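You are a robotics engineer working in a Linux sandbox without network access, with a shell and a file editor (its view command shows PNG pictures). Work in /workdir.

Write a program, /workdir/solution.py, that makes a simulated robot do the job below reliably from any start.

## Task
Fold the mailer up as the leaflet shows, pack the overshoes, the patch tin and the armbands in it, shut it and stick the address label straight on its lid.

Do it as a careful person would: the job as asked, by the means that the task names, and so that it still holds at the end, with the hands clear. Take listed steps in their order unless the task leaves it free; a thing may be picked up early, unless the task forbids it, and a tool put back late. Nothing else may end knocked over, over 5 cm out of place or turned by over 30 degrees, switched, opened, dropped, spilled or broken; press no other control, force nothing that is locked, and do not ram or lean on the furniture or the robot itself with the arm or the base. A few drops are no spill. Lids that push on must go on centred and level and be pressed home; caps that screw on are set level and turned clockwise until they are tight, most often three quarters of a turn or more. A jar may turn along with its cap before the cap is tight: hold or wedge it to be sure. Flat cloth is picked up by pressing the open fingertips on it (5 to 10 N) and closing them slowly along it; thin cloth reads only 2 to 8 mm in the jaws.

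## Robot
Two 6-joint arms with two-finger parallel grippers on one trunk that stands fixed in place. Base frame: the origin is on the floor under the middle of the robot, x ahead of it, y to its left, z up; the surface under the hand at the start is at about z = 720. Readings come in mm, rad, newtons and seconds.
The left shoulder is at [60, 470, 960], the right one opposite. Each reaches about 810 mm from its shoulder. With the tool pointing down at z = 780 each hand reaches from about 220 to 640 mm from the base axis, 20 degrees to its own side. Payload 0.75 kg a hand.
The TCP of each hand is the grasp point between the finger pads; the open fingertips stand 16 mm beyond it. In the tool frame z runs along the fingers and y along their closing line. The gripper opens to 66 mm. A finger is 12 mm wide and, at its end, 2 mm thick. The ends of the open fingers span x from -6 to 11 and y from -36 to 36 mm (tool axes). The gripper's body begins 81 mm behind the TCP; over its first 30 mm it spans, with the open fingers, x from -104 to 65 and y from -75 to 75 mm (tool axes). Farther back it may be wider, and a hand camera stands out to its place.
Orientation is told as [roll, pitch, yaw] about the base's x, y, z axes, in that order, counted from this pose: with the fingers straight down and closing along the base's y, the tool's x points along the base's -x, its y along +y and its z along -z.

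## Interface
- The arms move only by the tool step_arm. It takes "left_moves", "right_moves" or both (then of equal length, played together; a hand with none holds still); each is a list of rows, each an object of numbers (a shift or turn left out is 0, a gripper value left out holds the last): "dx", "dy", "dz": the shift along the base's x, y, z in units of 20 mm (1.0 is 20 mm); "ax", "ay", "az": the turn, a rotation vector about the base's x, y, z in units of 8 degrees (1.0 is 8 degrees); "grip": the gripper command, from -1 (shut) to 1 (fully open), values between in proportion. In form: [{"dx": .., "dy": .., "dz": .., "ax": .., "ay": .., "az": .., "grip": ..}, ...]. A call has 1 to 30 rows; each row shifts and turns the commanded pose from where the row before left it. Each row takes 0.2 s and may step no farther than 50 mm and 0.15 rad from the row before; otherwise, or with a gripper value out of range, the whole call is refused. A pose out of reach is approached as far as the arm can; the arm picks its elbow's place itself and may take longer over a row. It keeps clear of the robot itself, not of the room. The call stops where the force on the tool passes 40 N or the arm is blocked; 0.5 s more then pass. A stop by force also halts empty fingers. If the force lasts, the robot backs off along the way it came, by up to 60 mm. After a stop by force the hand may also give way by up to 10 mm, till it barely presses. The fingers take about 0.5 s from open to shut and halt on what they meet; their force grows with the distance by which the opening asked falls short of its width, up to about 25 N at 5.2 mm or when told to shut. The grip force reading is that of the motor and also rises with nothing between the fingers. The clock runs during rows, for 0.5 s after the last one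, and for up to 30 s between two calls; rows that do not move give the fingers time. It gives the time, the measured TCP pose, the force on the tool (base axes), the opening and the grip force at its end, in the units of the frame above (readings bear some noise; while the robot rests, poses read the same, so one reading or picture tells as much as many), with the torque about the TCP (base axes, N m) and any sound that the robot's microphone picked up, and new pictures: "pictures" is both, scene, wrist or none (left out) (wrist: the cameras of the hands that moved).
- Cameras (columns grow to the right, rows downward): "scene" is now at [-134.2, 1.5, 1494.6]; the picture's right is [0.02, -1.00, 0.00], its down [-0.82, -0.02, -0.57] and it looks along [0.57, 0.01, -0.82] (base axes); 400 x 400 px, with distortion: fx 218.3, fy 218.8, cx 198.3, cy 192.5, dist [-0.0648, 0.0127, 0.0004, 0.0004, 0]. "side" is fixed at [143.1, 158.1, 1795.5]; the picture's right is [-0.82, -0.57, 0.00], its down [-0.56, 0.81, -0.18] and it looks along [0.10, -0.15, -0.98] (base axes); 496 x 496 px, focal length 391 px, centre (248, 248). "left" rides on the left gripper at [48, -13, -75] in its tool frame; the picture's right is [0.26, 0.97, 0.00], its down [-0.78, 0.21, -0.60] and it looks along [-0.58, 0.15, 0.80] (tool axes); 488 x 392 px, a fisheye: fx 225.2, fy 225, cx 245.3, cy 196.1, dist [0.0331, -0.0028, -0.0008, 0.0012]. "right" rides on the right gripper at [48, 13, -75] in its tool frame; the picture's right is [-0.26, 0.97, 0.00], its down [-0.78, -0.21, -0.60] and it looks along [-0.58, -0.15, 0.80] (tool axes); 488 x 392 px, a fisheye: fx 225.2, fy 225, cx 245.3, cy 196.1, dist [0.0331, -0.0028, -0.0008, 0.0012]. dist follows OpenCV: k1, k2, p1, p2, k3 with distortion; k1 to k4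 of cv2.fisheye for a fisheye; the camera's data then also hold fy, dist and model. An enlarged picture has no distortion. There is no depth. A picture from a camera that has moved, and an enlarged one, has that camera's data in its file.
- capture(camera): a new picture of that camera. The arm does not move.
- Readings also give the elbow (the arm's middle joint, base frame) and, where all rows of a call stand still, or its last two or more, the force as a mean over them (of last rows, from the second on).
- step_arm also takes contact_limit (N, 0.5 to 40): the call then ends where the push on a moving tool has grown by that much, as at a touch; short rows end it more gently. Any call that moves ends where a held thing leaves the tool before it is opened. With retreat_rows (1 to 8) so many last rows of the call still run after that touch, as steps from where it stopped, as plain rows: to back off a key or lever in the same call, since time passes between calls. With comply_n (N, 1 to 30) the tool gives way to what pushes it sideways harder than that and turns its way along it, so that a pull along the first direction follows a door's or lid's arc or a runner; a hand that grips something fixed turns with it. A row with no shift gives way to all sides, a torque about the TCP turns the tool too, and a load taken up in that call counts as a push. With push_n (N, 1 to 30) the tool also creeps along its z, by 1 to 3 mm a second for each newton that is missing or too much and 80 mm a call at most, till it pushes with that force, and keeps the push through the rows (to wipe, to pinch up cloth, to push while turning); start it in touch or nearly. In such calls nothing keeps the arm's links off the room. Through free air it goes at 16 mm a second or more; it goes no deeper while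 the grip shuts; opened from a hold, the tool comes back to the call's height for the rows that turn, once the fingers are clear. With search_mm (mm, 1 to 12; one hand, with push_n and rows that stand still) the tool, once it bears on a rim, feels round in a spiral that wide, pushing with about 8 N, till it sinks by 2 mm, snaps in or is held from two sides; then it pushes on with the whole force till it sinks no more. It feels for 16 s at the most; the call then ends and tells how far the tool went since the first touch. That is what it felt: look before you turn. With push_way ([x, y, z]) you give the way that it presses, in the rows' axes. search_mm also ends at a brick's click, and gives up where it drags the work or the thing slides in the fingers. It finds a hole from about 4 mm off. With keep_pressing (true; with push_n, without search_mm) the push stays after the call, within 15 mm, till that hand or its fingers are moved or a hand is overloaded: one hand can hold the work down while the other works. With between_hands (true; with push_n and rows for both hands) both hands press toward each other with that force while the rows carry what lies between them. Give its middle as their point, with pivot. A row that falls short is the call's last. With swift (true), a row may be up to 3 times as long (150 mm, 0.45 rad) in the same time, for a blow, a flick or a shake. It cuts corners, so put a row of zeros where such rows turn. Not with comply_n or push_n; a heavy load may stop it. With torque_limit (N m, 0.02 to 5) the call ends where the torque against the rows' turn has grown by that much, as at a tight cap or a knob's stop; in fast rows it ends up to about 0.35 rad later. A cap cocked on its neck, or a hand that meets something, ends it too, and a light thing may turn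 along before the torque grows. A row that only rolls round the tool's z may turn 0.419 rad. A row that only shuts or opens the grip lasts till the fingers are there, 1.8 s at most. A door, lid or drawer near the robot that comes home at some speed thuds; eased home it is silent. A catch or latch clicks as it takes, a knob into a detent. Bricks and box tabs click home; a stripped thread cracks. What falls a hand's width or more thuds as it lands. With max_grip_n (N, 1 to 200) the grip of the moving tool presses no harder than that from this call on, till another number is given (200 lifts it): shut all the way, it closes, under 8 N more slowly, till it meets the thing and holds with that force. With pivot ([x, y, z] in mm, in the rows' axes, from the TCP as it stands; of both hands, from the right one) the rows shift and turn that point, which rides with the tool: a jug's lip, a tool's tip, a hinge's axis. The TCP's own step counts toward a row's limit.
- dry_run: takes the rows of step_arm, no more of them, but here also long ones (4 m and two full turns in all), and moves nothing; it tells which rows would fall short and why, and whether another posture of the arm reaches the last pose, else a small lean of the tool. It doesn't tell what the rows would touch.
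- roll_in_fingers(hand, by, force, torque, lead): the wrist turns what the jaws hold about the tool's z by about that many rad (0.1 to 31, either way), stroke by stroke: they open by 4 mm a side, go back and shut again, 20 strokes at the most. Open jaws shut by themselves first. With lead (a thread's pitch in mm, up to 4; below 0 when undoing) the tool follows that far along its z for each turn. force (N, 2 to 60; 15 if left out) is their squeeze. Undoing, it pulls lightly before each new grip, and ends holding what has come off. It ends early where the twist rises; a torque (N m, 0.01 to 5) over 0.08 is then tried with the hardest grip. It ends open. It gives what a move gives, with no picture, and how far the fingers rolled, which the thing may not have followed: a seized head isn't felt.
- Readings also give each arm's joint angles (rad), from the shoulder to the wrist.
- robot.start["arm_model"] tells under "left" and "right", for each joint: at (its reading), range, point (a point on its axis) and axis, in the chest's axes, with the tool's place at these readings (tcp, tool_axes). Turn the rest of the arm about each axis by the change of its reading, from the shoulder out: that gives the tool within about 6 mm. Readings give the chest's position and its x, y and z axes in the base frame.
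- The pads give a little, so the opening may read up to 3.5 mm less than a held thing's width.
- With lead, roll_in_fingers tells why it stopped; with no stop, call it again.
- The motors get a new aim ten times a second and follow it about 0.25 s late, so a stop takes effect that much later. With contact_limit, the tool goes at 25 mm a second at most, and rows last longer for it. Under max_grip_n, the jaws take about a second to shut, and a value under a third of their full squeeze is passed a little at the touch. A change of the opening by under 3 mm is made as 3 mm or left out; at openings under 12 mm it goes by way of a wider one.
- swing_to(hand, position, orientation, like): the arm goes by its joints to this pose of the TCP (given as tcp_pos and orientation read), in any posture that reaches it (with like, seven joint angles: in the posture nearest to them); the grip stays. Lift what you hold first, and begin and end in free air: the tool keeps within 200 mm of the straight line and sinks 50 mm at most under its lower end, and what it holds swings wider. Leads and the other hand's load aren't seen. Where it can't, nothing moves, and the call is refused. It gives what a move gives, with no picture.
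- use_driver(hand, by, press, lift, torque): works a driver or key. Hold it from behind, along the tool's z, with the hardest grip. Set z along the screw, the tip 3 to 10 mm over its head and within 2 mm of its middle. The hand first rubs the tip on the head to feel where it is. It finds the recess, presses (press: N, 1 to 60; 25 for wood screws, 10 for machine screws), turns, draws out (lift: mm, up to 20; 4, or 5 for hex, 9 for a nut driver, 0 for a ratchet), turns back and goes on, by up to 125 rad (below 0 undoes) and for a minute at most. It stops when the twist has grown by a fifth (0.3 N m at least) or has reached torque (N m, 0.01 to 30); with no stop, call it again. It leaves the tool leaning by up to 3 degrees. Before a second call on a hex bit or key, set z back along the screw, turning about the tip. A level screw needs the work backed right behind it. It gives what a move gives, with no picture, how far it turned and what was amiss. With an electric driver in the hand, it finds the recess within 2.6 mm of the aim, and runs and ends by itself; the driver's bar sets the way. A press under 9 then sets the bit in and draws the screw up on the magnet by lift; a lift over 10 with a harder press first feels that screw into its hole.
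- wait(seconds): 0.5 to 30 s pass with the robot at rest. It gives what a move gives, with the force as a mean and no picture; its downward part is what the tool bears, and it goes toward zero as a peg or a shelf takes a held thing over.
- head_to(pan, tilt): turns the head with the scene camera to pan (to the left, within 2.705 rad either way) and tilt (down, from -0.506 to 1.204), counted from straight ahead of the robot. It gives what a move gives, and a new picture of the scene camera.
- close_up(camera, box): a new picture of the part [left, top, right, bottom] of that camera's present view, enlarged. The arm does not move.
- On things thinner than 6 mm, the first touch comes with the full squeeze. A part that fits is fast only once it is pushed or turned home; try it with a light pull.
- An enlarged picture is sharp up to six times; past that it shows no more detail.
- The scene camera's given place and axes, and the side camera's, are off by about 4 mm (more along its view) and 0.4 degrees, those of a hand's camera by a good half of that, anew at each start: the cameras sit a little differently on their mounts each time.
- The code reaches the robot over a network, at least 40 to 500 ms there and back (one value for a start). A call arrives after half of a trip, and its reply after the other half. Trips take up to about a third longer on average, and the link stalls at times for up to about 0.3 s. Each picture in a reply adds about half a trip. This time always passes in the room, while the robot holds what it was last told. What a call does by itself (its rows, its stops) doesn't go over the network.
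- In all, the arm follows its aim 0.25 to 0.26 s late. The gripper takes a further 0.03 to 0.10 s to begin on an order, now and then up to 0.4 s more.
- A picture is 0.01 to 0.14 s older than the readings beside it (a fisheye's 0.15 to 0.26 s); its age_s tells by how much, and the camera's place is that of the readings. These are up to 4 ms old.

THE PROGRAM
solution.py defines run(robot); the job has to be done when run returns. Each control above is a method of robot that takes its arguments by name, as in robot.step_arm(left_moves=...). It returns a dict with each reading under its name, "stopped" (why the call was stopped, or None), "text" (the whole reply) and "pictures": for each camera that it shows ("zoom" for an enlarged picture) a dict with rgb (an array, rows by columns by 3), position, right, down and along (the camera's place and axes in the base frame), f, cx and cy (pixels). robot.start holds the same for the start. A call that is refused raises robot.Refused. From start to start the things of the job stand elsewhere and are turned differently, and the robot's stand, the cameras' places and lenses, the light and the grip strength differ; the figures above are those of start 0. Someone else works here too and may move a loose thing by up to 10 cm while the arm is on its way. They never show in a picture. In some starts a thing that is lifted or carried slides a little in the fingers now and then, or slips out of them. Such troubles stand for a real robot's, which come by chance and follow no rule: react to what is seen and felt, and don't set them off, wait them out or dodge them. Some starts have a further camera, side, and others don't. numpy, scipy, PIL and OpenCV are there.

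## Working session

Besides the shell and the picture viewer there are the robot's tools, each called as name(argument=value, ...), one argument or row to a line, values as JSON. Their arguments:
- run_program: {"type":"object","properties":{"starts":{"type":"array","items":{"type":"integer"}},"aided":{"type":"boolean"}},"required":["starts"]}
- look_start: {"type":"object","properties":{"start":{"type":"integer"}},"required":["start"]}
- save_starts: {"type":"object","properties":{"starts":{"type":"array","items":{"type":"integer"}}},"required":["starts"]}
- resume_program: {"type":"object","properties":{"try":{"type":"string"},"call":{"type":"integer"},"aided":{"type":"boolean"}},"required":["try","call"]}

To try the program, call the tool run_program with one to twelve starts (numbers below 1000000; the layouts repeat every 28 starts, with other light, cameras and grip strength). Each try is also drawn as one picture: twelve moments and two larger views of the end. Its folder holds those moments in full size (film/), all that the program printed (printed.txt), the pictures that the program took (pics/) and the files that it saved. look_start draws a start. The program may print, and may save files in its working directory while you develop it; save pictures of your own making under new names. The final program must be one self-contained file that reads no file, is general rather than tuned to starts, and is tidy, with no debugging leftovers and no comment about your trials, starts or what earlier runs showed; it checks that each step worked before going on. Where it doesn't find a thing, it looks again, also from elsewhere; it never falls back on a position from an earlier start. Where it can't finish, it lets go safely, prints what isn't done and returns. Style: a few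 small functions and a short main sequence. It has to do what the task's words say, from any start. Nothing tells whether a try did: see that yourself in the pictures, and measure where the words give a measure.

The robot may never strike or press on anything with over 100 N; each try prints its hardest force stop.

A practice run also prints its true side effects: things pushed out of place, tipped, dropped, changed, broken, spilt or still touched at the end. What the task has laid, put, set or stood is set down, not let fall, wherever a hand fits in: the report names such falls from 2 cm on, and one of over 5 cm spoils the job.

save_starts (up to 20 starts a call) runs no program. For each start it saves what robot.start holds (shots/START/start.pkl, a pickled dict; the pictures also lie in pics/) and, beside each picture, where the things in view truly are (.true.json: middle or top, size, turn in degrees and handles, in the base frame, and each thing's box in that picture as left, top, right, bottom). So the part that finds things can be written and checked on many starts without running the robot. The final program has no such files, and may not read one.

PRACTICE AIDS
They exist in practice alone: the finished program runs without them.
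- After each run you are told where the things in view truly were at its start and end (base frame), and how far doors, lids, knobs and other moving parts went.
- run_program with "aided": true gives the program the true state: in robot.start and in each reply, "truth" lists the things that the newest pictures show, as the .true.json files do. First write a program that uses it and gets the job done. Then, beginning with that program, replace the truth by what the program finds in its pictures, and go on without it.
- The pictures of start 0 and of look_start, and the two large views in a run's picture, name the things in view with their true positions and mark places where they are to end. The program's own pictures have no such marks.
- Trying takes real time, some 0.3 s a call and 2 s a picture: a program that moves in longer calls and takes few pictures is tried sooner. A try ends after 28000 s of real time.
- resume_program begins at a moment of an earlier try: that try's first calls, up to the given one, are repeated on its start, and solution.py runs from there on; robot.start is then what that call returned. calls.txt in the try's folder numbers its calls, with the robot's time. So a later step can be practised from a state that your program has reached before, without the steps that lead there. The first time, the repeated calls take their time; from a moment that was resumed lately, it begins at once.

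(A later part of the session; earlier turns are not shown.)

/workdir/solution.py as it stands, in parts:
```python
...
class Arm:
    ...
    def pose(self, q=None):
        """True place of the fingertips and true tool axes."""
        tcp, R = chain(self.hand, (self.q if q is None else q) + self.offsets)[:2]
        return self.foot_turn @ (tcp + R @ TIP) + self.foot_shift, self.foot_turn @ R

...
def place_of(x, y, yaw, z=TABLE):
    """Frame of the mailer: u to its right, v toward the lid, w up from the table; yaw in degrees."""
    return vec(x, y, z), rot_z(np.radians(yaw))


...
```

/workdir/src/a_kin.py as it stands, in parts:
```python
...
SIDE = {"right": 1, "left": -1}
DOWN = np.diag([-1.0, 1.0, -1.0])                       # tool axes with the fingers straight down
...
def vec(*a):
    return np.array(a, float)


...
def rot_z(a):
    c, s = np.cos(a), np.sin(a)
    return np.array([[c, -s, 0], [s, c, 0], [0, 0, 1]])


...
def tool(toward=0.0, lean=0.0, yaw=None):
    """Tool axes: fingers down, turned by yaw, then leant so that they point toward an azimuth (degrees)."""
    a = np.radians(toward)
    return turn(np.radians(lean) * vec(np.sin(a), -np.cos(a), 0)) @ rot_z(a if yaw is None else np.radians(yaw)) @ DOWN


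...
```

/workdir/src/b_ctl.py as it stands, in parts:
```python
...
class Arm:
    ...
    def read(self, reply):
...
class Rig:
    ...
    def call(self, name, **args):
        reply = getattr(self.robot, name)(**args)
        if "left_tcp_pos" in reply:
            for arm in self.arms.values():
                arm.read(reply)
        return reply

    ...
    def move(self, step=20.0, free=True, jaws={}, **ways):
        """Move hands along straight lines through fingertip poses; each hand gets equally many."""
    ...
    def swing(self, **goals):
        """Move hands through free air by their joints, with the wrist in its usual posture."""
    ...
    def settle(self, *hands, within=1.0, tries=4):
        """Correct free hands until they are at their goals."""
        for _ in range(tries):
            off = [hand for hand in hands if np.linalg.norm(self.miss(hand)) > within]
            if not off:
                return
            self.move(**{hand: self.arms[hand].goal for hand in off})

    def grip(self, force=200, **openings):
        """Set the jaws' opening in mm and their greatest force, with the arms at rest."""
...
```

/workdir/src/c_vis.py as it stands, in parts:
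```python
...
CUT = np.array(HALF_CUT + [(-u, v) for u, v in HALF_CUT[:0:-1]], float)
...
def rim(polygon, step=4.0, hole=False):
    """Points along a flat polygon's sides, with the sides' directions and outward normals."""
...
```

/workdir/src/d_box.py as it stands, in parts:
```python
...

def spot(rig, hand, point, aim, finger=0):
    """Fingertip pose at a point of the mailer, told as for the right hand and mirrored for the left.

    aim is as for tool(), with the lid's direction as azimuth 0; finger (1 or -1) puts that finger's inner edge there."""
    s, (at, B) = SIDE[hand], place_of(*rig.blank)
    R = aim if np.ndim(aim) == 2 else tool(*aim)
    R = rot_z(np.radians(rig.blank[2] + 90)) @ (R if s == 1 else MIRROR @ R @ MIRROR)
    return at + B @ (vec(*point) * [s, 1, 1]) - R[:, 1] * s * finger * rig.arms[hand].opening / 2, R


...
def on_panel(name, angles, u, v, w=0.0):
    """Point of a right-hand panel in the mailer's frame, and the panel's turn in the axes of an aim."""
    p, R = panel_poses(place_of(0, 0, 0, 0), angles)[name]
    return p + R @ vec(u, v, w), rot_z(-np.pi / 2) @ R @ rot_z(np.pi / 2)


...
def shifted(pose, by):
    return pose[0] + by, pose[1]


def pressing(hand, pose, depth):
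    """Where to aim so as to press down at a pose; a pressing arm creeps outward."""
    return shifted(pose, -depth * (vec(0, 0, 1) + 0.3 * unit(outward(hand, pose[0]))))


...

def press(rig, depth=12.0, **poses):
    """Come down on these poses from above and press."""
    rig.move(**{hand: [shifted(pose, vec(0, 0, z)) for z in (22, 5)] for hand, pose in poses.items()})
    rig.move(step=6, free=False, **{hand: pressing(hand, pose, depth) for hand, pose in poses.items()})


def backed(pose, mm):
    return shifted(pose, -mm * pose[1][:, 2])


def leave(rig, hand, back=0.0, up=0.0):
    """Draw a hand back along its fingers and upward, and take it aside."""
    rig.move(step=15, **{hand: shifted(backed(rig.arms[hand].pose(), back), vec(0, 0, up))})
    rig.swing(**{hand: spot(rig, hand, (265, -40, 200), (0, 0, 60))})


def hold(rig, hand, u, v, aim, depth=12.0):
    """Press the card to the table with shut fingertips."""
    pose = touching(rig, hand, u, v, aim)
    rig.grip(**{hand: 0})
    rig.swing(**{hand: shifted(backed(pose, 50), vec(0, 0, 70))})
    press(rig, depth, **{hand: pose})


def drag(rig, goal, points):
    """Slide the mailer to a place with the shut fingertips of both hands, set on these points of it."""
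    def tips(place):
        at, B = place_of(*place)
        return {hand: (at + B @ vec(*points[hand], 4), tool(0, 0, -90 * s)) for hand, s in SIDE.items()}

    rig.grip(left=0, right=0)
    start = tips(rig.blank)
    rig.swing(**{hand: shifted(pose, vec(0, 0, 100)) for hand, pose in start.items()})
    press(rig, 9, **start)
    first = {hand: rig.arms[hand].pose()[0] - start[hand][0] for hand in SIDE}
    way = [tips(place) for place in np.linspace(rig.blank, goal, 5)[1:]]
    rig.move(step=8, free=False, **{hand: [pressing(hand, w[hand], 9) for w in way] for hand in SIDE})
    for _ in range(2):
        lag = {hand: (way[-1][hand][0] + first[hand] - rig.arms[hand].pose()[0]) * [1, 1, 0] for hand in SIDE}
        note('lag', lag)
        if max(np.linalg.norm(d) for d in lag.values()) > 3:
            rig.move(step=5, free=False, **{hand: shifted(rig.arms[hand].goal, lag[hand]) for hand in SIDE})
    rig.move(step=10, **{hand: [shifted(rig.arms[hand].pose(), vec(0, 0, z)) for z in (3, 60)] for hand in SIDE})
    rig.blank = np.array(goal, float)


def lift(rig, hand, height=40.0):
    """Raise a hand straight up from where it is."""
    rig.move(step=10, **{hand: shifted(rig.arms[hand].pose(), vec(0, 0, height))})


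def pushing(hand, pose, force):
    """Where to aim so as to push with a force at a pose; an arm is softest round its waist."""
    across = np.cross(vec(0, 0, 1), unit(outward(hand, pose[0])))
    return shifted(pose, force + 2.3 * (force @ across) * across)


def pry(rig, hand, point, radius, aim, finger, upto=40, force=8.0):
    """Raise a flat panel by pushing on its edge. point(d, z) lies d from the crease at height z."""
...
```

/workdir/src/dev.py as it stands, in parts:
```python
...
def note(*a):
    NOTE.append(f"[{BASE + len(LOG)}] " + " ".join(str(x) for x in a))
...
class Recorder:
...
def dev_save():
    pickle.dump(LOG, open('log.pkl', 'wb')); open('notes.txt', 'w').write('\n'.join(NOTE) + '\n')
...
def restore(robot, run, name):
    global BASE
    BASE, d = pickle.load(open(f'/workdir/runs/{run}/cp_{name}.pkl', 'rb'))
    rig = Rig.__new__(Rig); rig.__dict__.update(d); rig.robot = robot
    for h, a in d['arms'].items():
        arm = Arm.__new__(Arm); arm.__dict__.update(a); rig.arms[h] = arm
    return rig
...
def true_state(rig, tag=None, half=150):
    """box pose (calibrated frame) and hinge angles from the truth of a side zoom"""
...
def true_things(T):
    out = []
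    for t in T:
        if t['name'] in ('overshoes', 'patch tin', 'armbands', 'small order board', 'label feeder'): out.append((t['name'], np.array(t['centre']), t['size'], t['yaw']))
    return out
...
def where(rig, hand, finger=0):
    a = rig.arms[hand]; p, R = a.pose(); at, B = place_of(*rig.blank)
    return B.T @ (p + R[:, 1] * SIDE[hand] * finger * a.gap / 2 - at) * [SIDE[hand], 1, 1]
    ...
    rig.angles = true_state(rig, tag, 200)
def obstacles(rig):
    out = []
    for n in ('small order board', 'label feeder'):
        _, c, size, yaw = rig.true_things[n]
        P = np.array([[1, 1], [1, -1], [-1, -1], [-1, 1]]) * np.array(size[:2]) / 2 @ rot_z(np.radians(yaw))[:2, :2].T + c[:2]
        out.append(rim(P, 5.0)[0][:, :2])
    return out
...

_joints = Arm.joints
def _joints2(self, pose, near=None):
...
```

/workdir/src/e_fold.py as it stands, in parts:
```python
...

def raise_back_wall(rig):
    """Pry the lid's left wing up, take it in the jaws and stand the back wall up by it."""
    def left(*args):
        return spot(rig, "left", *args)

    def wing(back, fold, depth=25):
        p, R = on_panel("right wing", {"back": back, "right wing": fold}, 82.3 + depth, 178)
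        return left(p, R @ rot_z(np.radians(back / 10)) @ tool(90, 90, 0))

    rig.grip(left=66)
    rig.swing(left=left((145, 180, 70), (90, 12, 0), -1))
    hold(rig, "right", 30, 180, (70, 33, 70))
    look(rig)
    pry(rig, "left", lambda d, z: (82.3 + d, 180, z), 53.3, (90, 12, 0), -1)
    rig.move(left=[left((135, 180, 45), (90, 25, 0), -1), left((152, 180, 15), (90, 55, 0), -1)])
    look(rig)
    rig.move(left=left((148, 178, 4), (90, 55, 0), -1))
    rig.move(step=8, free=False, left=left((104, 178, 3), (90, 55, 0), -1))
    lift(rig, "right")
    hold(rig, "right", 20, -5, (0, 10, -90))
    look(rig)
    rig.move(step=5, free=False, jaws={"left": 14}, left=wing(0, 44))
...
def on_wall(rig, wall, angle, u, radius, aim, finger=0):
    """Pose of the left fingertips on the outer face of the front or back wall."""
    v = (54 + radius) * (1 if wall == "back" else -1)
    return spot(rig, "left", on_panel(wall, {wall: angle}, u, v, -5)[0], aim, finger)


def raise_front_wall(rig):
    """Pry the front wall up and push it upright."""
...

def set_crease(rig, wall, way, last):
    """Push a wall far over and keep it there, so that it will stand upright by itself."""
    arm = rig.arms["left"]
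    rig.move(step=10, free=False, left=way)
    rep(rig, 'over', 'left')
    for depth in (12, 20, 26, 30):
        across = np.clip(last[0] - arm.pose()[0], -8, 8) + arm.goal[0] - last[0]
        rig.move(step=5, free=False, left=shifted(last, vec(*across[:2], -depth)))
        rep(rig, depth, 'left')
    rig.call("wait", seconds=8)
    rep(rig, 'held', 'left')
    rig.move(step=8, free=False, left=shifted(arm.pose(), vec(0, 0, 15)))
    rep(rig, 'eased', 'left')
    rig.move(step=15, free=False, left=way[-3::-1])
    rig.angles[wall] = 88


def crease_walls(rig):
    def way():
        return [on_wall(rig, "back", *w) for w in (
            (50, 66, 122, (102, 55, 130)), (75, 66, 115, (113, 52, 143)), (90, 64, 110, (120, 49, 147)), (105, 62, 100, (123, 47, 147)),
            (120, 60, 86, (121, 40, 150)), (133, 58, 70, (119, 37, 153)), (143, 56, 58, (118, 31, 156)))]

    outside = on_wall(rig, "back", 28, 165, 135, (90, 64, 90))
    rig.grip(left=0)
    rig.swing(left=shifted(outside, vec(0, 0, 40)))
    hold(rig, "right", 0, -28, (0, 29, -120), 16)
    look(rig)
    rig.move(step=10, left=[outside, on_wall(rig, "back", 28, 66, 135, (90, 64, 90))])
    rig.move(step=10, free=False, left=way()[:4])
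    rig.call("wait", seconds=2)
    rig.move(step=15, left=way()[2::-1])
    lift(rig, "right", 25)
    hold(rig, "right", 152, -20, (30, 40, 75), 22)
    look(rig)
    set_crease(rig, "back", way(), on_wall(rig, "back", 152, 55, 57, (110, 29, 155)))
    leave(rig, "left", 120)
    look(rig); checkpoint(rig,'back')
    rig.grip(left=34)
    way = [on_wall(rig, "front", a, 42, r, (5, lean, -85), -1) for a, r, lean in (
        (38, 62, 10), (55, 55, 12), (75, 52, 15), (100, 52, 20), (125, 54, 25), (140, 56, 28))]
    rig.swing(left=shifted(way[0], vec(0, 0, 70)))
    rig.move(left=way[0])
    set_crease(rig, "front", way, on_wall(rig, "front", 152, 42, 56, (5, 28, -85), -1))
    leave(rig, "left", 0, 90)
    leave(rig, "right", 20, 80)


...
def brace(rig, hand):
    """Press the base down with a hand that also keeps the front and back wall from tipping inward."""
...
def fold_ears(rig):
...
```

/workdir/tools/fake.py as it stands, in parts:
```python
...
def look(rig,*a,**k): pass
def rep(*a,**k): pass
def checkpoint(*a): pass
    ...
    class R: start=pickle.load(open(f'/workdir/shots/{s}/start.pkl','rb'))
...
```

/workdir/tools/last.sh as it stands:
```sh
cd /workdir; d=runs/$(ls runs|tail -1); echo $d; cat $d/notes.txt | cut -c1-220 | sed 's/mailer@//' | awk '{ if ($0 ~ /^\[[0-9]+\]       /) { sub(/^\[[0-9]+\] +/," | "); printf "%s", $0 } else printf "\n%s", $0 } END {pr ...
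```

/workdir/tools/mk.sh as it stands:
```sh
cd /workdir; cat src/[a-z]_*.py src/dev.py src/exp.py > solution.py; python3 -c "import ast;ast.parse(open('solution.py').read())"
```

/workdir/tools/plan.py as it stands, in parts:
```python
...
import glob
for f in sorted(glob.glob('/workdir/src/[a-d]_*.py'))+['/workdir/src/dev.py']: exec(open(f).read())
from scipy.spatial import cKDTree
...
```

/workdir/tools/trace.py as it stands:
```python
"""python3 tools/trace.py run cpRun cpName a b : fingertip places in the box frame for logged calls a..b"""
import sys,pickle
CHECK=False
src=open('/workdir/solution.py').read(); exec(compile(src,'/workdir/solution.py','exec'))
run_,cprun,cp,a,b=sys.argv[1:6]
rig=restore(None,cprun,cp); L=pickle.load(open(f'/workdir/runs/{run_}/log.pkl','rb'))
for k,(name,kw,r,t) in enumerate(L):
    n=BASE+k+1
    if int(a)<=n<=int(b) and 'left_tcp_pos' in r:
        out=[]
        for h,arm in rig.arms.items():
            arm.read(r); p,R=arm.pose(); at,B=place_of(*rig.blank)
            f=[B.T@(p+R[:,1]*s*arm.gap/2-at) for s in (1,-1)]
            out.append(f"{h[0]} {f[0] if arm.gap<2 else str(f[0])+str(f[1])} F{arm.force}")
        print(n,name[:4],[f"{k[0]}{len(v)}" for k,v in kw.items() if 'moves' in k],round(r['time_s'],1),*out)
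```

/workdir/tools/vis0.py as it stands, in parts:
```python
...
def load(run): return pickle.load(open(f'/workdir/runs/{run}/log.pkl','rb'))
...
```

```bash
cd /workdir && sh tools/last.sh
```

```text
runs/034_start9

[99]   CLEAR press:664<hold:682 {'R d405-R top': 0, 'R d405-table': 2, 'R d405-R outer': 2}
[101] look bawa=36 frwa=1 Rwato=1 [380.0, 30.0, 721.0],-90.0,0
[102]   CLEAR pry:726<raise_front_wall:778 {'L rail-deck': 5}
[104] pried [ 34.9 -97.7  34.1] [-10.3   3.6  -9.2] 63.5 | frwa=34 bawa=36 Rouwa=1 Rfrea=1 [387.0, 30.0, 721.0],-93.0,0
[107] look frwa=12 bawa=36 Rouwa=1 Rfrea=1 [387.0, 30.0, 721.0],-93.0,0
[109] up [ 46.4 -42.   49.7] [-11.1   8.    4. ] 40.3 | frwa=97 bawa=36 Rouwa=1 Rfrea=1 [392.0, 29.0, 721.0],-94.0,0
[115] look frwa=52 bawa=36 Rfrea=1 [387.0, 25.0, 722.0],-94.0,0
[115] CHECKPOINT front1
[124] look frwa=45 Lliwi=2 Rfrea=1 bawa=36 [389.0, 27.0, 721.0],-94.0,0
[134] look Rwato=1 Lliwi=3 Rfrea=1 li=2 tufl=-1 bawa=59 [378.0, 24.0, 722.0],-90.0,0
[134]   CLEAR set_crease:793<crease_walls:825 {'L fish-L wing': 0, 'L rail-flap': 6}
[135] over [54.8 13.6 46.2] [-8.9  9.   7.4] 0.0 | Rwato=1 Rfrea=1 Lliwi=3 Lbaea=-1 Rbaea=-2 bawa=136 li=2 [378.0, 24.0, 722.0],-90.0,0
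[137] 12 [53.3 12.5 39.7] [ 9.9 -1.8  7.1] 0.0 | Rwato=1 Rfrea=1 Lbaea=-8 Lliwi=3 Rbaea=-8 bawa=141 li=2 [378.0, 24.0, 721.0],-90.0,0
[139] 20 [52.7  9.2 35. ] [ 7.7  3.4 24.1] 0.0 | Rwato=1 Rfrea=1 Lbaea=-18 Lliwi=3 Rbaea=-18 bawa=146 li=2 [378.0, 24.0, 721.0],-90.0,0
[141] 26 [52.8  7.  32. ] [ 9.2  0.  24.7] 0.0 | Rwato=1 Rfrea=1 Lbaea=-28 Lliwi=3 bawa=149 Rbaea=-28 [378.0, 24.0, 721.0],-90.0,0
[143] 30 [53.1  6.4 30.2] [ 9.4 -3.9 23.9] 0.0 | Rwato=1 Rfrea=1 Lbaea=-35 Lliwi=3 bawa=151 Rbaea=-35 [378.0, 24.0, 721.0],-90.0,0
[145] held [53.8  1.3 20.9] [ 6.4 -7.2 13.7] 0.0 | Rwato=1 Lbaea=-73 Rliwi=-14 Rfrea=1 bawa=161 Lliwi=3 Rbaea=-73 [377.0, 25.0, 721.0],-89.0,0
[147] eased [54.2  7.3 40.3] [ 7.4 -6.  -7. ] 0.0 | Rwato=1 Rfrea=1 Lbaea=-40 Lliwi=3 Rliwi=-1 bawa=144 Rbaea=-40 [377.0, 25.0, 722.0],-89.0,0
[148]   CLEAR set_crease:803<crease_walls:825 {'L fish-L wing': 0}
[152] look Rwato=1 Rfrea=1 Rbaea=-40 Rliwi=-1 frwa=44 bawa=98 [377.0, 25.0, 722.0],-89.0,0
[152] CHECKPOINT back
[155]   CLEAR set_crease:793<crease_walls:833 {'L rail-flap': 1, 'L rail-lid': 1}
[156] over [32.7 -2.1 51.7] [-11.3  10.2   8.8] 34.2 | Rwato=1 Rfrea=-24 frwa=106 bawa=97 Rbaea=-40 Lliwi=3 [397.0, 20.0, 722.0],-96.0,0
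[158] 12 [ 42.6 -23.   33.7] [-2.8 -5.5  9.4] 34.2 | Rwato=1 Rfrea=-20 frwa=122 bawa=97 Rbaea=-40 [397.0, 21.0, 722.0],-97.0,0
[160] 20 [ 43.2 -17.2  27.9] [-13.2  10.9  14.3] 34.2 | Rfrea=-18 Rwato=1 frwa=139 Lfrea=-3 bawa=97 Rbaea=-40 [398.0, 21.0, 721.0],-97.0,0
[162] 26 [ 43.  -15.9  26.6] [-6.4  1.4 18.2] 34.2 | Rfrea=-17 Rwato=1 frwa=142 Lfrea=-10 bawa=97 Rbaea=-40 Lbaea=-40 [398.0, 21.0, 721.0],-97.0,0
[164] 30 [ 42.8 -15.2  25.4] [-2.8 -7.  21.1] 34.5 | Rfrea=-17 Rwato=1 frwa=144 Lfrea=-15 bawa=97 Rbaea=-40 Lbaea=-40 [398.0, 21.0, 721.0],-97.0,0
[166] held [ 42.9 -15.2  25.1] [-2.2 -4.3 18.4] 34.2 | Rfrea=-20 Rwato=1 frwa=145 Lfrea=-19 bawa=97 Rbaea=-40 Lbaea=-40 [398.0, 21.0, 721.0],-97.0,0
[168] eased [ 40.7 -13.8  38.4] [-1.8  2.2 -8.1] 33.9 | Rfrea=-16 Rwato=1 frwa=139 Lfrea=-11 bawa=97 Rbaea=-40 [398.0, 21.0, 722.0],-97.0,0
[175] look Lliwi=2 Rliwi=-1 Rfrea=-8 Rwato=1 Lfrea=-8 [390.0, 21.0, 722.0],-95.0,0
[175] CHECKPOINT walls
[177]   CLEAR brace:871<fold_ears:890 {'L rail-flap': 0, 'L rail-lid': 0, 'L rail-L wing': 0}
[178]   CLEAR brace:872<fold_ears:890 {'L rail-L wing': 0, 'L rail-lid': 0}
[179]   CLEAR brace:873<fold_ears:890 {'L rail-L wing': 0, 'L rail-lid': 0, 'L rail-back': 2}
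[181] look frwa=82 bawa=85 Lfrea=-8 Lbaea=-40 Lliwi=2 Rfrea=-8 [391.0, 20.0, 721.0],-95.0,0
[184]   CLEAR fold_ear:858<fold_ears:894 {'R fish-label feeder': 6}
[186] back ear [59.  48.8 32.3] [-4.3 -4.4  6.9] 0.0 | Rbaea=-40 frwa=82 bawa=85 Rliwi=-1 Lfrea=-8 Rwato=1 Rfrea=-8 [392.0, 19.0, 721.0],-95.0,0
[189] look Rliwi=-1 frwa=82 bawa=85 Lfrea=-8 Lbaea=-40 Rbaea=-40 [393.0, 19.0, 721.0],-95.0,0
[193] front ear [ 53.2 -43.3  32.9] [-4.  -8.   3.9] 0.0 | Rfrea=164 frwa=72 bawa=85 Lfrea=-8 Lbaea=-40 Rwato=1 Rbaea=-40 [393.0, 19.0, 721.0],-95.0,0
[196] look frwa=71 bawa=85 Lfrea=-8 Rfrea=97 Rliwi=-1 Lbaea=-40 [393.0, 19.0, 721.0],-95.0,0
[198]   CLEAR fold_ears:896 {'L rail-L wing': 2, 'L rail-lid': 3}
[205]   CLEAR brace:872<fold_ears:890 {'R rail-R wing': 0, 'R rail-lid': 1}
[206]   CLEAR brace:873<fold_ears:890 {'R rail-R wing': 1, 'R rail-lid': 1, 'R rail-back': 6, 'R rail-R back ear': 3}
[208] look Rfrea=93 frwa=71 bawa=85 Rbaea=-40 Rliwi=-1 Lfrea=-8 [402.0, 21.0, 721.0],-96.0,0
[213] back ear [38.  42.6 50.3] [-7.5 -1.5 16.8] 0.0 | Lbaea=155 Rfrea=89 frwa=71 bawa=89 Lliwi=-2 li=-3 Louwa=1 Rbaea=-40 Lfrea=-8 [407.0, 19.0, 721.0],-98.0,0
[216] look Lliwi=-2 Rfrea=88 frwa=71 bawa=88 Lbaea=73 Rbaea=-40 Louwa=1 [408.0, 19.0, 721.0],-99.0,0
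[220] front ear [ 57.9 -46.6  34.5] [ 9.2 -7.3 -5.6] 0.0 | Lfrea=163 frwa=70 Rfrea=84 bawa=88 Lbaea=73 Louwa=1 Rbaea=-40 [408.0, 19.0, 721.0],-99.0,0
[223] look frwa=70 Rfrea=84 bawa=88 Lliwi=-2 Lfrea=97 Rbaea=-40 Lbaea=73 li=-1 [408.0, 19.0, 721.0],-99.0,0
[225]   CLEAR fold_ears:896 {'R rail-R wing': 4, 'R rail-lid': 6}
[230] look Lliwi=-2 Rliwi=-1 Rfrea=84 Lfrea=96 [411.0, 18.0, 721.0],-98.0,0
[230] CHECKPOINT ears
```

View /workdir/runs/034_start9/film.png

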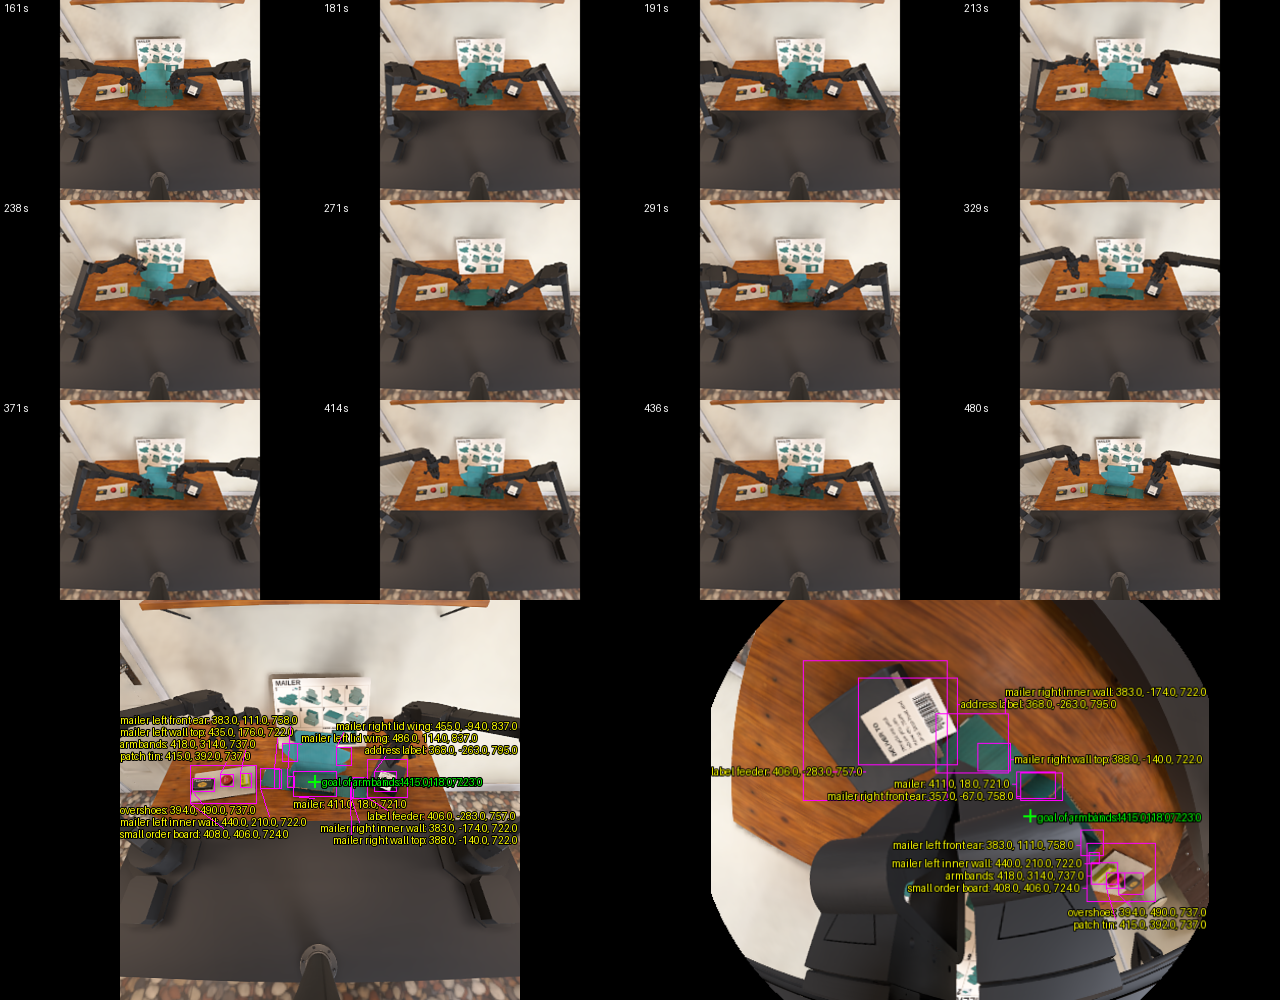

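```bash
cd /workdir
python3 - <<'E'
s=open('src/d_box.py').read()
s=s.replace('''def spot(rig, hand, point, aim, finger=0):''','''def spot(rig, hand, point, aim, finger=0, opening=None):''')
s=s.replace('''    return at + B @ (vec(*point) * [s, 1, 1]) - R[:, 1] * s * finger * rig.arms[hand].opening / 2, R''','''    opening = rig.arms[hand].opening if opening is None else opening
    return at + B @ (vec(*point) * [s, 1, 1]) - R[:, 1] * s * finger * opening / 2, R''')
open('src/d_box.py','w').write(s)
E
cat > src/f_sides.py <<'E'


def lift_side(rig, hand, v):
    """Pry the end of a side wall off the table."""
    aim = (90, 12, 180)
    rig.grip(**{hand: 66})
    rig.swing(**{hand: spot(rig, hand, (232, v, 110), aim, 1)})
    look(rig)
    pry(rig, hand, lambda d, z: (160 + d, v, z), 63.5, aim, 1, upto=48, force=7)
    rig.call("wait", seconds=2)
    rep(rig,'side pried',hand,1)
    rig.move(**{hand: [spot(rig, hand, point, aim, 1) for point in ((222, v, 55), (228, v, 110))]})


def on_side(rig, hand, outer, roll, radius, off, lean, opening, lower=0):
    """Pose with the inner fingertip at the underside of a side's inner wall."""
    angles = {"right outer": outer, "right top": roll / 2, "right inner": roll / 2}
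    point = on_panel("right inner", angles, 163.2 + radius, -8, -off)[0] + vec(0.35, 0, -1) * lower
    return spot(rig, hand, point, tool(0, 9, 0) @ DOWN @ tool(90, lean, 180), -1, opening)


def roll_side(rig, hand):
    """Stand an outer wall up, roll the inner wall over the ears, and pinch the two until the tabs click."""
    def go(opening, *way, step=8):
        rig.move(step=step, free=False, jaws={hand: opening}, **{hand: [on_side(rig, hand, *w) for w in way]})
        rep(rig,str(way[-1][:2]),hand,-1)

    start = on_side(rig, hand, 0, 22, 72, 0, 15, 0, 17)
    rig.grip(**{hand: 0})
    rig.swing(**{hand: shifted(start, vec(0, 0, 90))})
    rig.move(**{hand: start})
    go(0, (0, 25, 60, 1, 15, 0, 14), (3, 48, 60, 1, 15, 0, 14), (12, 70, 60, 1, 15, 0, 14), (28, 85, 60, 1, 15, 0, 14), (48, 90, 46, 3, 15, 0))
    go(66, (58, 92, 45, 3, 15, 66), step=3)
    go(66, (75, 95, 44, 2, 12, 66), (90, 102, 43, 2, 10, 66), (92, 120, 43, 2, 6, 66))
    go(32, (92, 138, 43, 2, 3, 46), (91, 155, 44, 2, 0, 32), step=4)
    go(8, (90, 180, 44, 2, 0, 8), step=3)
    rig.grip(**{hand: 0})
    rep(rig,'pinched',hand,-1)
E
cat > src/exp.py <<'E'
def run(robot):
    robot=Recorder(robot); rig=restore(robot,'034_start9','ears')
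    try:
        pts={'left':(-125,-20),'right':(125,-20)}
        drag(rig,vec(305,10,-90),pts); look(rig)
        leave(rig,'left'); hold(rig,'right',20,-20,(70,25,-90),16)
        lift_side(rig,'left',0); leave(rig,'right',20,80); look(rig)
        drag(rig,vec(380,28,-90),pts); look(rig); leave(rig,'left')
        brace(rig,'right'); look(rig); checkpoint(rig,'lifted')
        roll_side(rig,'left'); checkpoint(rig,'pinched')
        rig.grip(left=40); lift(rig,'left',80); look(rig)
    except Exception: print(traceback.format_exc()[-400:])
    finally: dev_save()
E
python3 tools/fake.py "
rig.blank=vec(305,10,-90); rig.angles={'back':88,'front':70,'left front ear':90,'left back ear':80}
hold(rig,'right',20,-20,(70,25,-90),16); lift_side(rig,'left',0); leave(rig,'right',20,80)
rig.blank=vec(380,28,-90); brace(rig,'right'); roll_side(rig,'left')" 9
```

```text
press:665<hold:683 R rail-front 2@9x1; R rail-R front ear 6@9x1
pry:727<lift_side:908 L d405-deck 3@9x1
pry:728<lift_side:908 L d405-deck 3@9x1
brace:873 R rail-R wing 0@9x1; R rail-lid 0@9x1
brace:874 R rail-lid 0@9x1; R rail-R wing 0@9x1; R rail-back 6@9x1; R rail-R back ear 2@9x1
time 49
```

```bash
cd /workdir && sed -i "s/vec(305,10,-90)/vec(312,5,-90)/; s/hold(rig,'right',20,-20,(70,25,-90),16)/hold(rig,'right',20,-15,(70,20,-90),16)/" src/exp.py && sh tools/mk.sh
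```

```text
(no output)
```

resume_program(
  try="034_start9",
  call=230,
  aided=true,
)

```text
start 9: the program ran to its end; ended at 521 s after 21 calls; force stops 1, the hardest at 40 N; side effects: mailer is still touched; picture: runs/035_start9/film.png
truly, at the start (base frame, mm): mailer middle [333.0, 29.0, 721.0], turned -91.0 degrees; overshoes middle [394.0, 490.0, 737.0], turned 93.0 degrees; mailer inside top [337.0, 29.0, 723.0], turned -91.0 degrees; patch tin middle [415.0, 392.0, 737.0], turned 9.0 degrees; armbands middle [418.0, 314.0, 737.0], turned 14.0 degrees; address label middle [368.0, -263.0, 795.0], turned -118.0 degrees; mailer front wall middle [247.0, 30.0, 721.0], turned to 0.0 degrees (shut 90.0, open 0.0); mailer right front ear middle [247.0, -83.0, 721.0], turned to -0.0 degrees (shut 90.0, open 0.0); small order board middle [408.0, 406.0, 724.0], turned 9.0 degrees; mailer right outer wall middle [331.0, -96.0, 721.0], turned to -0.0 degrees (shut 90.0, open 0.0); mailer back wall middle [418.0, 29.0, 721.0], turned to -0.0 degrees (shut 90.0, open 0.0); mailer left front ear middle [250.0, 144.0, 721.0], turned to -0.0 degrees (shut 90.0, open 0.0); mailer left outer wall middle [334.0, 154.0, 721.0], turned to -0.0 degrees (shut 90.0, open 0.0); mailer right wall top middle [331.0, -130.0, 721.0], turned to 0.0 degrees (shut 90.0, open 0.0); mailer right back ear middle [416.0, -85.0, 721.0], turned to 0.0 degrees (shut 90.0, open 0.0); mailer left wall top middle [334.0, 189.0, 721.0], turned to 0.0 degrees (shut 90.0, open 0.0)
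truly, at the end (base frame, mm): mailer middle [341.0, 23.0, 721.0], turned -84.0 degrees; overshoes middle [394.0, 490.0, 737.0], turned 93.0 degrees; mailer inside top [345.0, 24.0, 723.0], turned -84.0 degrees; patch tin middle [415.0, 392.0, 737.0], turned 9.0 degrees; armbands middle [418.0, 314.0, 737.0], turned 14.0 degrees; address label middle [368.0, -263.0, 795.0], turned -118.0 degrees; mailer left inner wall middle [321.0, 216.0, 722.0], turned to -0.0 degrees (shut 90.0, open 0.0); mailer left wall top middle [324.0, 182.0, 722.0], turned to 0.4 degrees (shut 90.0, open 0.0); mailer front wall middle [277.0, 17.0, 751.0], turned to 70.7 degrees (shut 90.0, open 0.0); mailer right front ear middle [309.0, -73.0, 758.0], turned to 83.9 degrees (shut 90.0, open 0.0); mailer left outer wall middle [328.0, 148.0, 722.0], turned to 0.0 degrees (shut 90.0, open 0.0); mailer back wall middle [397.0, 29.0, 753.0], turned to 86.4 degrees (shut 90.0, open 0.0); mailer right outer wall middle [354.0, -101.0, 722.0], turned to 0.1 degrees (shut 90.0, open 0.0); mailer left back ear middle [364.0, 123.0, 753.0], turned to 73.5 degrees (shut 90.0, open 0.0); mailer left front ear middle [291.0, 106.0, 758.0], turned to 96.3 degrees (shut 90.0, open 0.0); mailer right back ear middle [423.0, -77.0, 751.0], turned to -39.7 degrees (shut 90.0, open 0.0)
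truly, parts that move: mailer front wall turns from 90 (shut) to 0 (open) degrees: 0 at the start, 0 to 145 on the way, 70.7 at the end; mailer right front ear turns from 90 (shut) to 0 (open) degrees: -0 at the start, -23.9 to 163.5 on the way, 83.9 at the end; mailer right outer wall turns from 90 (shut) to 0 (open) degrees: -0 at the start, -0.2 to 0.8 on the way, 0.1 at the end; mailer back wall turns from 90 (shut) to 0 (open) degrees: -0 at the start, -0 to 160.7 on the way, 86.4 at the end; mailer left front ear turns from 90 (shut) to 0 (open) degrees: -0 at the start, -19.3 to 163.3 on the way, 96.3 at the end; mailer left outer wall turns from 90 (shut) to 0 (open) degrees: -0 at the start, -0 to 0.8 on the way, 0 at the end; mailer right wall top turns from 90 (shut) to 0 (open) degrees: 0 at the start, 0 to 1.4 on the way, 0.4 at the end; mailer right back ear turns from 90 (shut) to 0 (open) degrees: 0 at the start, -72.7 to 0.1 on the way, -39.7 at the end
n.py", line 1079, in _checked
    return _play(self, paths, jaws, **args)
  File "solution.py", line 224, in play
    raise Trouble("the arm was stopped: " + str(reply["stopped"] or "out of reach"))
<run_path>.Trouble: the arm was stopped: stopped in row 8 (left hand): the force on the tool passed its limit at 40 N (the readings are from after the stop); the commanded pose is now the measured one
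```

```bash
cd /workdir && sh tools/last.sh
```

```text
runs/035_start9

[232]   CLEAR press:664<drag:695 {'L rail-L wing': 1, 'R rail-R wing': 2}
[233]   CLEAR press:665<drag:695 {'L rail-L wing': 2, 'R rail-R wing': 2}
[235] lag {'right': array([-5.2, -2. , -0. ]), 'left': array([-1.6,  3.7, -0. ])}
[236] lag {'right': array([3.6, 0.1, 0. ]), 'left': array([-0.3,  2.9, -0. ])}
[239] look Lfrea=96 Rfrea=84 Lbaea=74 Lliwi=-2 [337.0, 19.0, 721.0],-84.0,0
[244]   CLEAR press:665<hold:683 {'R rail-front': 4}
[248] look frwa=71 Rfrea=84 bawa=86 Rbaea=-40 Lliwi=-2 Lfrea=96 [341.0, 23.0, 721.0],-84.0,0
[251]   TEXT ['stops so far: 1, the hardest at 40 N', 'stopped in row 8 (left hand): the force on the tool passed its limit at 40 N (the readings are from after the stop); the commanded pose is now the measured one'] sto
```

```bash
cd /workdir && python3 tools/trace.py 034_start9 029_start9 dragged 1 1 >/dev/null; python3 - <<'E'
import sys,pickle
CHECK=False
src=open('/workdir/solution.py').read(); exec(compile(src,'/workdir/solution.py','exec'))
rig=restore(None,'034_start9','back'); L=pickle.load(open('/workdir/runs/034_start9/log.pkl','rb'))
print(rig.blank)
for k,(name,kw,r,t) in enumerate(L):
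    n=94+k+1
    if 130<=n<=158 and name=='step_arm':
        out=[]
        for h,arm in rig.arms.items():
            arm.read(r); p,R=arm.pose(); at,B=place_of(*rig.blank)
            out.append(f"{h[0]} {B.T@(p-at)} F{arm.force}")
        print(n,*out)
E
ls runs/034_start9/pics | head -50
```

```text
[374.   27.  -88.7]
130 r [ -1.  -18.7  21.8] F[ 2.4  4.7 -8.1] l [-54.9 153.8  91.2] F[-15.7   5.9   5.4]
131 r [158.1 -53.1 122.8] F[ 6.9 12.7 -6. ] l [-54.7 154.8  91.1] F[-8.8  5.   3. ]
132 r [147.2 -27.1   9.2] F[-5.5 -9.1  8.8] l [-54.7 154.9  91. ] F[-8.4  3.3  4.4]
133 r [143.7 -20.    4.6] F[-3.  -5.4 27.7] l [-54.8 155.1  90.9] F[-6.9  2.6  4.1]
135 r [143.6 -20.    4.5] F[-3.9 -5.6 26.1] l [-53.6  15.5  46.2] F[-8.9  9.   7.4]
137 r [143.5 -19.9   4.5] F[-3.1 -5.3 27.6] l [-52.1  14.4  39.7] F[ 9.9 -1.8  7.1]
139 r [143.6 -19.8   4.5] F[-2.7 -4.9 25.4] l [-51.9  10.9  35. ] F[ 7.7  3.4 24.1]
141 r [143.5 -19.8   4.4] F[-3.5 -5.1 26.9] l [-52.    8.6  32. ] F[ 9.2  0.  24.7]
143 r [143.5 -19.8   4.4] F[-4.  -5.3 26.7] l [-52.4   7.8  30.2] F[ 9.4 -3.9 23.9]
147 r [143.1 -19.6   4.5] F[-3.  -5.9 26.4] l [-54.    7.7  40.3] F[ 7.4 -6.  -7. ]
149 r [142.9 -19.6   4.4] F[-3.4 -4.7 25.1] l [-60.9 138.8  92.8] F[-17.    6.7   5.4]
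150 r [142.9 -19.6   4.4] F[-3.2 -4.6 25.7] l [-154.   162.7  160.1] F[ 0.5 -0.9 -7.3]
151 r [142.8 -19.5   4.4] F[-2.6 -5.7 25.3] l [-266.7  -42.2  204.6] F[11.8 -6.4  0.7]
153 r [142.8 -19.5   4.5] F[-3.6 -4.5 24. ] l [-267.5  -42.3  204.8] F[11.1 -6.6  0.7]
154 r [142.7 -19.5   4.5] F[-2.7 -3.2 24.5] l [-42.  -90.3 104.3] F[-5.3 13.   1.8]
155 r [142.7 -19.5   4.5] F[-2.3 -4.  24.4] l [-43.9 -91.6  39.7] F[ 1.6 -3.7  4.6]
156 r [143.8 -17.8   4.6] F[-0.7 -4.3 22.8] l [-32.7  -2.1  51.7] F[-11.3  10.2   8.8]
158 r [143.8 -17.8   4.6] F[ 0.4 -2.8 22.8] l [-40.    2.6  33.7] F[-2.8 -5.5  9.4]
123_zoom.json
123_zoom.png
131_zoom.json
131_zoom.png
135_zoom.json
135_zoom.png
138_zoom.json
138_zoom.png
141_zoom.json
141_zoom.png
148_zoom.json
148_zoom.png
159_zoom.json
159_zoom.png
171_zoom.json
171_zoom.png
173_zoom.json
173_zoom.png
175_zoom.json
175_zoom.png
177_zoom.json
177_zoom.png
179_zoom.json
179_zoom.png
181_zoom.json
181_zoom.png
184_zoom.json
184_zoom.png
186_zoom.json
186_zoom.png
190_zoom.json
190_zoom.png
196_zoom.json
196_zoom.png
198_zoom.json
198_zoom.png
200_zoom.json
200_zoom.png
202_zoom.json
202_zoom.png
204_zoom.json
204_zoom.png
207_zoom.json
207_zoom.png
209_zoom.json
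209_zoom.png
216_zoom.json
216_zoom.png
222_zoom.json
222_zoom.png
```

```bash
cd /workdir && python3 - <<'E'
s=open('src/d_box.py').read()
a=s.index('def press('); b=s.index('def backed(')
s=s[:a]+'''def press(rig, depth=12.0, **poses):
    """Come down on these poses from above and press."""
    rig.move(**{hand: [shifted(pose, vec(0, 0, z)) for z in (22, 7)] for hand, pose in poses.items()})
    rig.settle(*poses, within=2.5, tries=2)
    rig.move(step=6, free=False, **{hand: [shifted(pose, vec(0, 0, -4)), pressing(hand, pose, depth)] for hand, pose in poses.items()})


'''+s[b:]
a=s.index('def drag('); b=s.index('def lift(')
s=s[:a]+'''def room(rig, place, outline):
    """How far an outline in the mailer's frame stays from the other things on the table."""
    at, B = place_of(*place)
    points = outline @ B[:2, :2].T + at[:2]
    gaps = []
    for x, y, yaw, length, width in rig.obstacles.values():
        off = np.abs((points - [x, y]) @ rot_z(np.radians(yaw))[:2, :2]) - [length / 2, width / 2]
        gaps.append((np.linalg.norm(np.maximum(off, 0), axis=1) + np.minimum(off.max(1), 0)).min())
    return min(gaps)


def best_place(rig, wish, reach, outline):
    """The place near a wished one that leaves an outline most room."""
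    def worth(place):
        off = np.abs(place - wish)
        return min(room(rig, place, outline), 30) - 0.25 * off[0] - 0.04 * off[1] - 0.6 * off[2]
    return max((wish + [x, y, yaw] for x in range(reach[0], reach[1] + 1, 6) for y in range(-160, 200, 4) for yaw in (-6, -3, 0, 3, 6)), key=worth)


def drag(rig, goal, points, outline):
    """Slide the mailer to a place with the shut fingertips of both hands, set on these points of it."""
    def tips(place):
        at, B = place_of(*place)
        return {hand: (at + B @ vec(*points[hand], 4), tool(0, 0, -90 * s)) for hand, s in SIDE.items()}

    def route(by):
        return np.vstack([np.linspace(rig.blank, by, 5)[1:], np.linspace(by, goal, 5)[1:]])

    middle = (rig.blank + goal) / 2
    turns = (rig.blank[2], middle[2], goal[2])
    by = max((vec(middle[0] + x, middle[1] + y, yaw) for x in (-30, -15, 0, 15, 30) for y in range(-45, 46, 15) for yaw in turns),
             key=lambda by: np.mean([min(room(rig, place, outline), 15) for place in route(by)]) - 0.01 * np.abs(by - middle).sum())
    note('route', goal, [round(room(rig, place, outline)) for place in route(by)])
    rig.grip(left=0, right=0)
    start = tips(rig.blank)
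    rig.swing(**{hand: shifted(pose, vec(0, 0, 100)) for hand, pose in start.items()})
    press(rig, 11, **start)
    first = {hand: rig.arms[hand].pose()[0] - start[hand][0] for hand in SIDE}
    way = [tips(place) for place in route(by)]
    rig.move(step=8, free=False, **{hand: [pressing(hand, w[hand], 11) for w in way] for hand in SIDE})
    for _ in range(2):
        lag = {hand: (way[-1][hand][0] + first[hand] - rig.arms[hand].pose()[0]) * [1, 1, 0] for hand in SIDE}
        if max(np.linalg.norm(d) for d in lag.values()) > 3:
            rig.move(step=5, free=False, **{hand: shifted(rig.arms[hand].goal, lag[hand]) for hand in SIDE})
    rig.move(step=10, **{hand: [shifted(rig.arms[hand].pose(), vec(0, 0, z)) for z in (3, 100)] for hand in SIDE})
    rig.blank = np.array(goal, float)


'''+s[b:]
open('src/d_box.py','w').write(s)

s=open('src/dev.py').read()
a=s.index('def obstacles('); b=s.index('_joints = ')
s=s[:a]+'''def find_obstacles(rig):
    rig.obstacles = {n: (c[0], c[1], yaw, size[0], size[1]) for n, c, size, yaw in rig.true_things.values() if n in ('small order board', 'label feeder')}

'''+s[b:]
open('src/dev.py','w').write(s)

s=open('src/e_fold.py').read()
s=s.replace('''def raise_back_wall(rig):''','''FLAT = rim(CUT, 8.0)[0][:, :2]


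def lay_straight(rig):
    """Turn the flat blank to face the robot, with room for a finger beside its left end."""
    goal = best_place(rig, vec(305, 0, -90), (-24, 24), np.vstack([FLAT, [(-250, -12), (-250, 12), (-185, 165), (-185, 195)]]))
    B = place_of(*rig.blank)[1]
    drag(rig, goal, {hand: (B.T @ vec(70, -105 * s, 0))[:2] for hand, s in SIDE.items()}, FLAT)


def move_ahead(rig):
    """Slide the mailer away from the robot's deck, so that the hands can get at its front."""
    goal = best_place(rig, vec(384, 0, -90), (-6, 6), FLAT[np.abs(FLAT[:, 1]) < 120])
    drag(rig, goal, {hand: (125 * s, -28) for hand, s in SIDE.items()}, FLAT[np.abs(FLAT[:, 1]) < 120])


def raise_back_wall(rig):''')
s=s.replace('''    pry(rig, "left", lambda d, z: (82.3 + d, 180, z), 53.3, (90, 12, 0), -1)''','''    pry(rig, "left", lambda d, z: (82.3 + d, 180, z), 53.3, (90, 12, 0), -1, force=7)''')
a=s.index('def set_crease('); b=s.index('def crease_walls(')
s=s[:a]+'''def set_crease(rig, wall, way, last):
    """Push a wall far over and keep it there, so that it will stand upright by itself."""
    arm = rig.arms["left"]
    rig.move(step=10, free=False, left=way)
    rep(rig, 'over', 'left')
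    lead = vec(0, 0, -8)
    for _ in range(8):
        rig.move(step=5, free=False, left=shifted(last, lead))
        rig.call("wait", seconds=0.8)
        off = last[0] - arm.pose()[0]
        lead = np.clip(lead + np.clip([0.5, 0.5, 1.5] * off, -7, 7), [-12, -12, -30], [12, 12, 0])
        note(where(rig,'left'),lead)
    rep(rig, 'held', 'left')
    rig.move(step=8, free=False, left=shifted(arm.pose(), vec(0, 0, 15)))
    rig.move(step=15, free=False, left=way[-3::-1])
    rig.angles[wall] = 86


'''+s[b:]
s=s.replace('hold(rig, "right", 152, -20, (30, 40, 75), 22)','hold(rig, "right", 160, -16, (30, 40, 75), 22)')
s=s.replace('on_wall(rig, "back", 152, 55, 57, (110, 29, 155))','on_wall(rig, "back", 149, 55, 57, (110, 29, 155))')
s=s.replace('on_wall(rig, "front", 152, 42, 56, (5, 28, -85), -1)','on_wall(rig, "front", 149, 42, 56, (5, 28, -85), -1)')
open('src/e_fold.py','w').write(s)

s=open('src/f_sides.py').read()
a=s.index('def lift_side('); b=s.index('def on_side(')
s=s[:a]+'''def lift_side(rig, hand):
    """Pry the end of a side wall off the table."""
    aim = (90, 12, 0)
    rig.grip(**{hand: 66})
    rig.swing(**{hand: spot(rig, hand, (232, 0, 110), aim, -1)})
    look(rig)
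    pry(rig, hand, lambda d, z: (160 + d, 0, z), 63.5, aim, -1, upto=48, force=6)
    rig.call("wait", seconds=2)
    rep(rig,'side pried',hand,-1)
    rig.move(**{hand: [spot(rig, hand, point, aim, -1) for point in ((222, 0, 55), (228, 0, 110))]})
    rig.angles.update({hand + " top": 10, hand + " inner": 10})


'''+s[b:]
open('src/f_sides.py','w').write(s)
E
cat > src/exp.py <<'E'
def part1(rig):
    find_obstacles(rig); lay_straight(rig); look(rig)
    leave(rig,'left'); hold(rig,'right',10,10,(90,10,-90),16)
    lift_side(rig,'left'); lift(rig,'right',60); look(rig); checkpoint(rig,'prelift')
    raise_back_wall(rig); look(rig); move_ahead(rig); look(rig); leave(rig,'left'); checkpoint(rig,'dragged')
    raise_front_wall(rig); look(rig); checkpoint(rig,'front1')
    crease_walls(rig); look(rig); checkpoint(rig,'walls')
def run(robot):
    robot=Recorder(robot); rig=restore(robot,'008_start9','cal'); rig.angles={}
    try:
        true_state(rig,'',500); part1(rig)
        fold_ears(rig); look(rig); checkpoint(rig,'ears')
    except Exception: print(traceback.format_exc()[-400:])
    finally: dev_save()
E
grep -n "def true_state" -A3 src/dev.py | head -3; time python3 tools/fake.py "part1(rig)" $(seq 0 27)
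```

```text
46:def true_state(rig, tag=None, half=150):
47-    """box pose (calibrated frame) and hinge angles from the truth of a side zoom"""
48-    r = dbg(rig, vec(*rig.blank[:2], 760), half, tag=tag or '')
press:666<hold:684 R d405-R top 0@0x28; R d405-R outer 1@5x28; R d405-table -2@5x28; R fish-label feeder -10@19x3; R stalk-label feeder -5@19x3; R leant -10@5x2; R d405-R front ear 3@5x1; R d405-front 4@5x1
crease_walls:863<part1:1149 L leant -12@3x1
crease_walls:864<part1:1149 L leant -11@3x1
crease_walls:866<part1:1149 L leant -6@3x1
set_crease:837<crease_walls:870 L leant -6@3x1
set_crease:848<crease_walls:870 L leant -6@3x1
press:664<hold:684 R fish-label feeder -3@19x3; R stalk-label feeder 2@19x3; R leant -9@5x1
leave:675<crease_walls:880 R fish-label feeder -9@19x3; R stalk-label feeder -5@19x3
hold:683<crease_walls:861 swing R leant -6@5x1
lift:737<crease_walls:867 R leant -6@5x1
drag:722<lay_straight:765 swing R leant -9@7x2
press:664<drag:723 R leant -9@7x2
press:666<drag:723 R leant -8@7x2
pry:752<raise_front_wall:822 L rail-deck 4@10x1
pry:754<raise_front_wall:822 L rail-deck 2@10x1
raise_back_wall:790<part1:1147 L rail-overshoes -1@12x1
raise_back_wall:791<part1:1147 L rail-overshoes -2@12x1
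time 242
real	0m47.932s
user	1m22.485s
sys	0m0.414s
```

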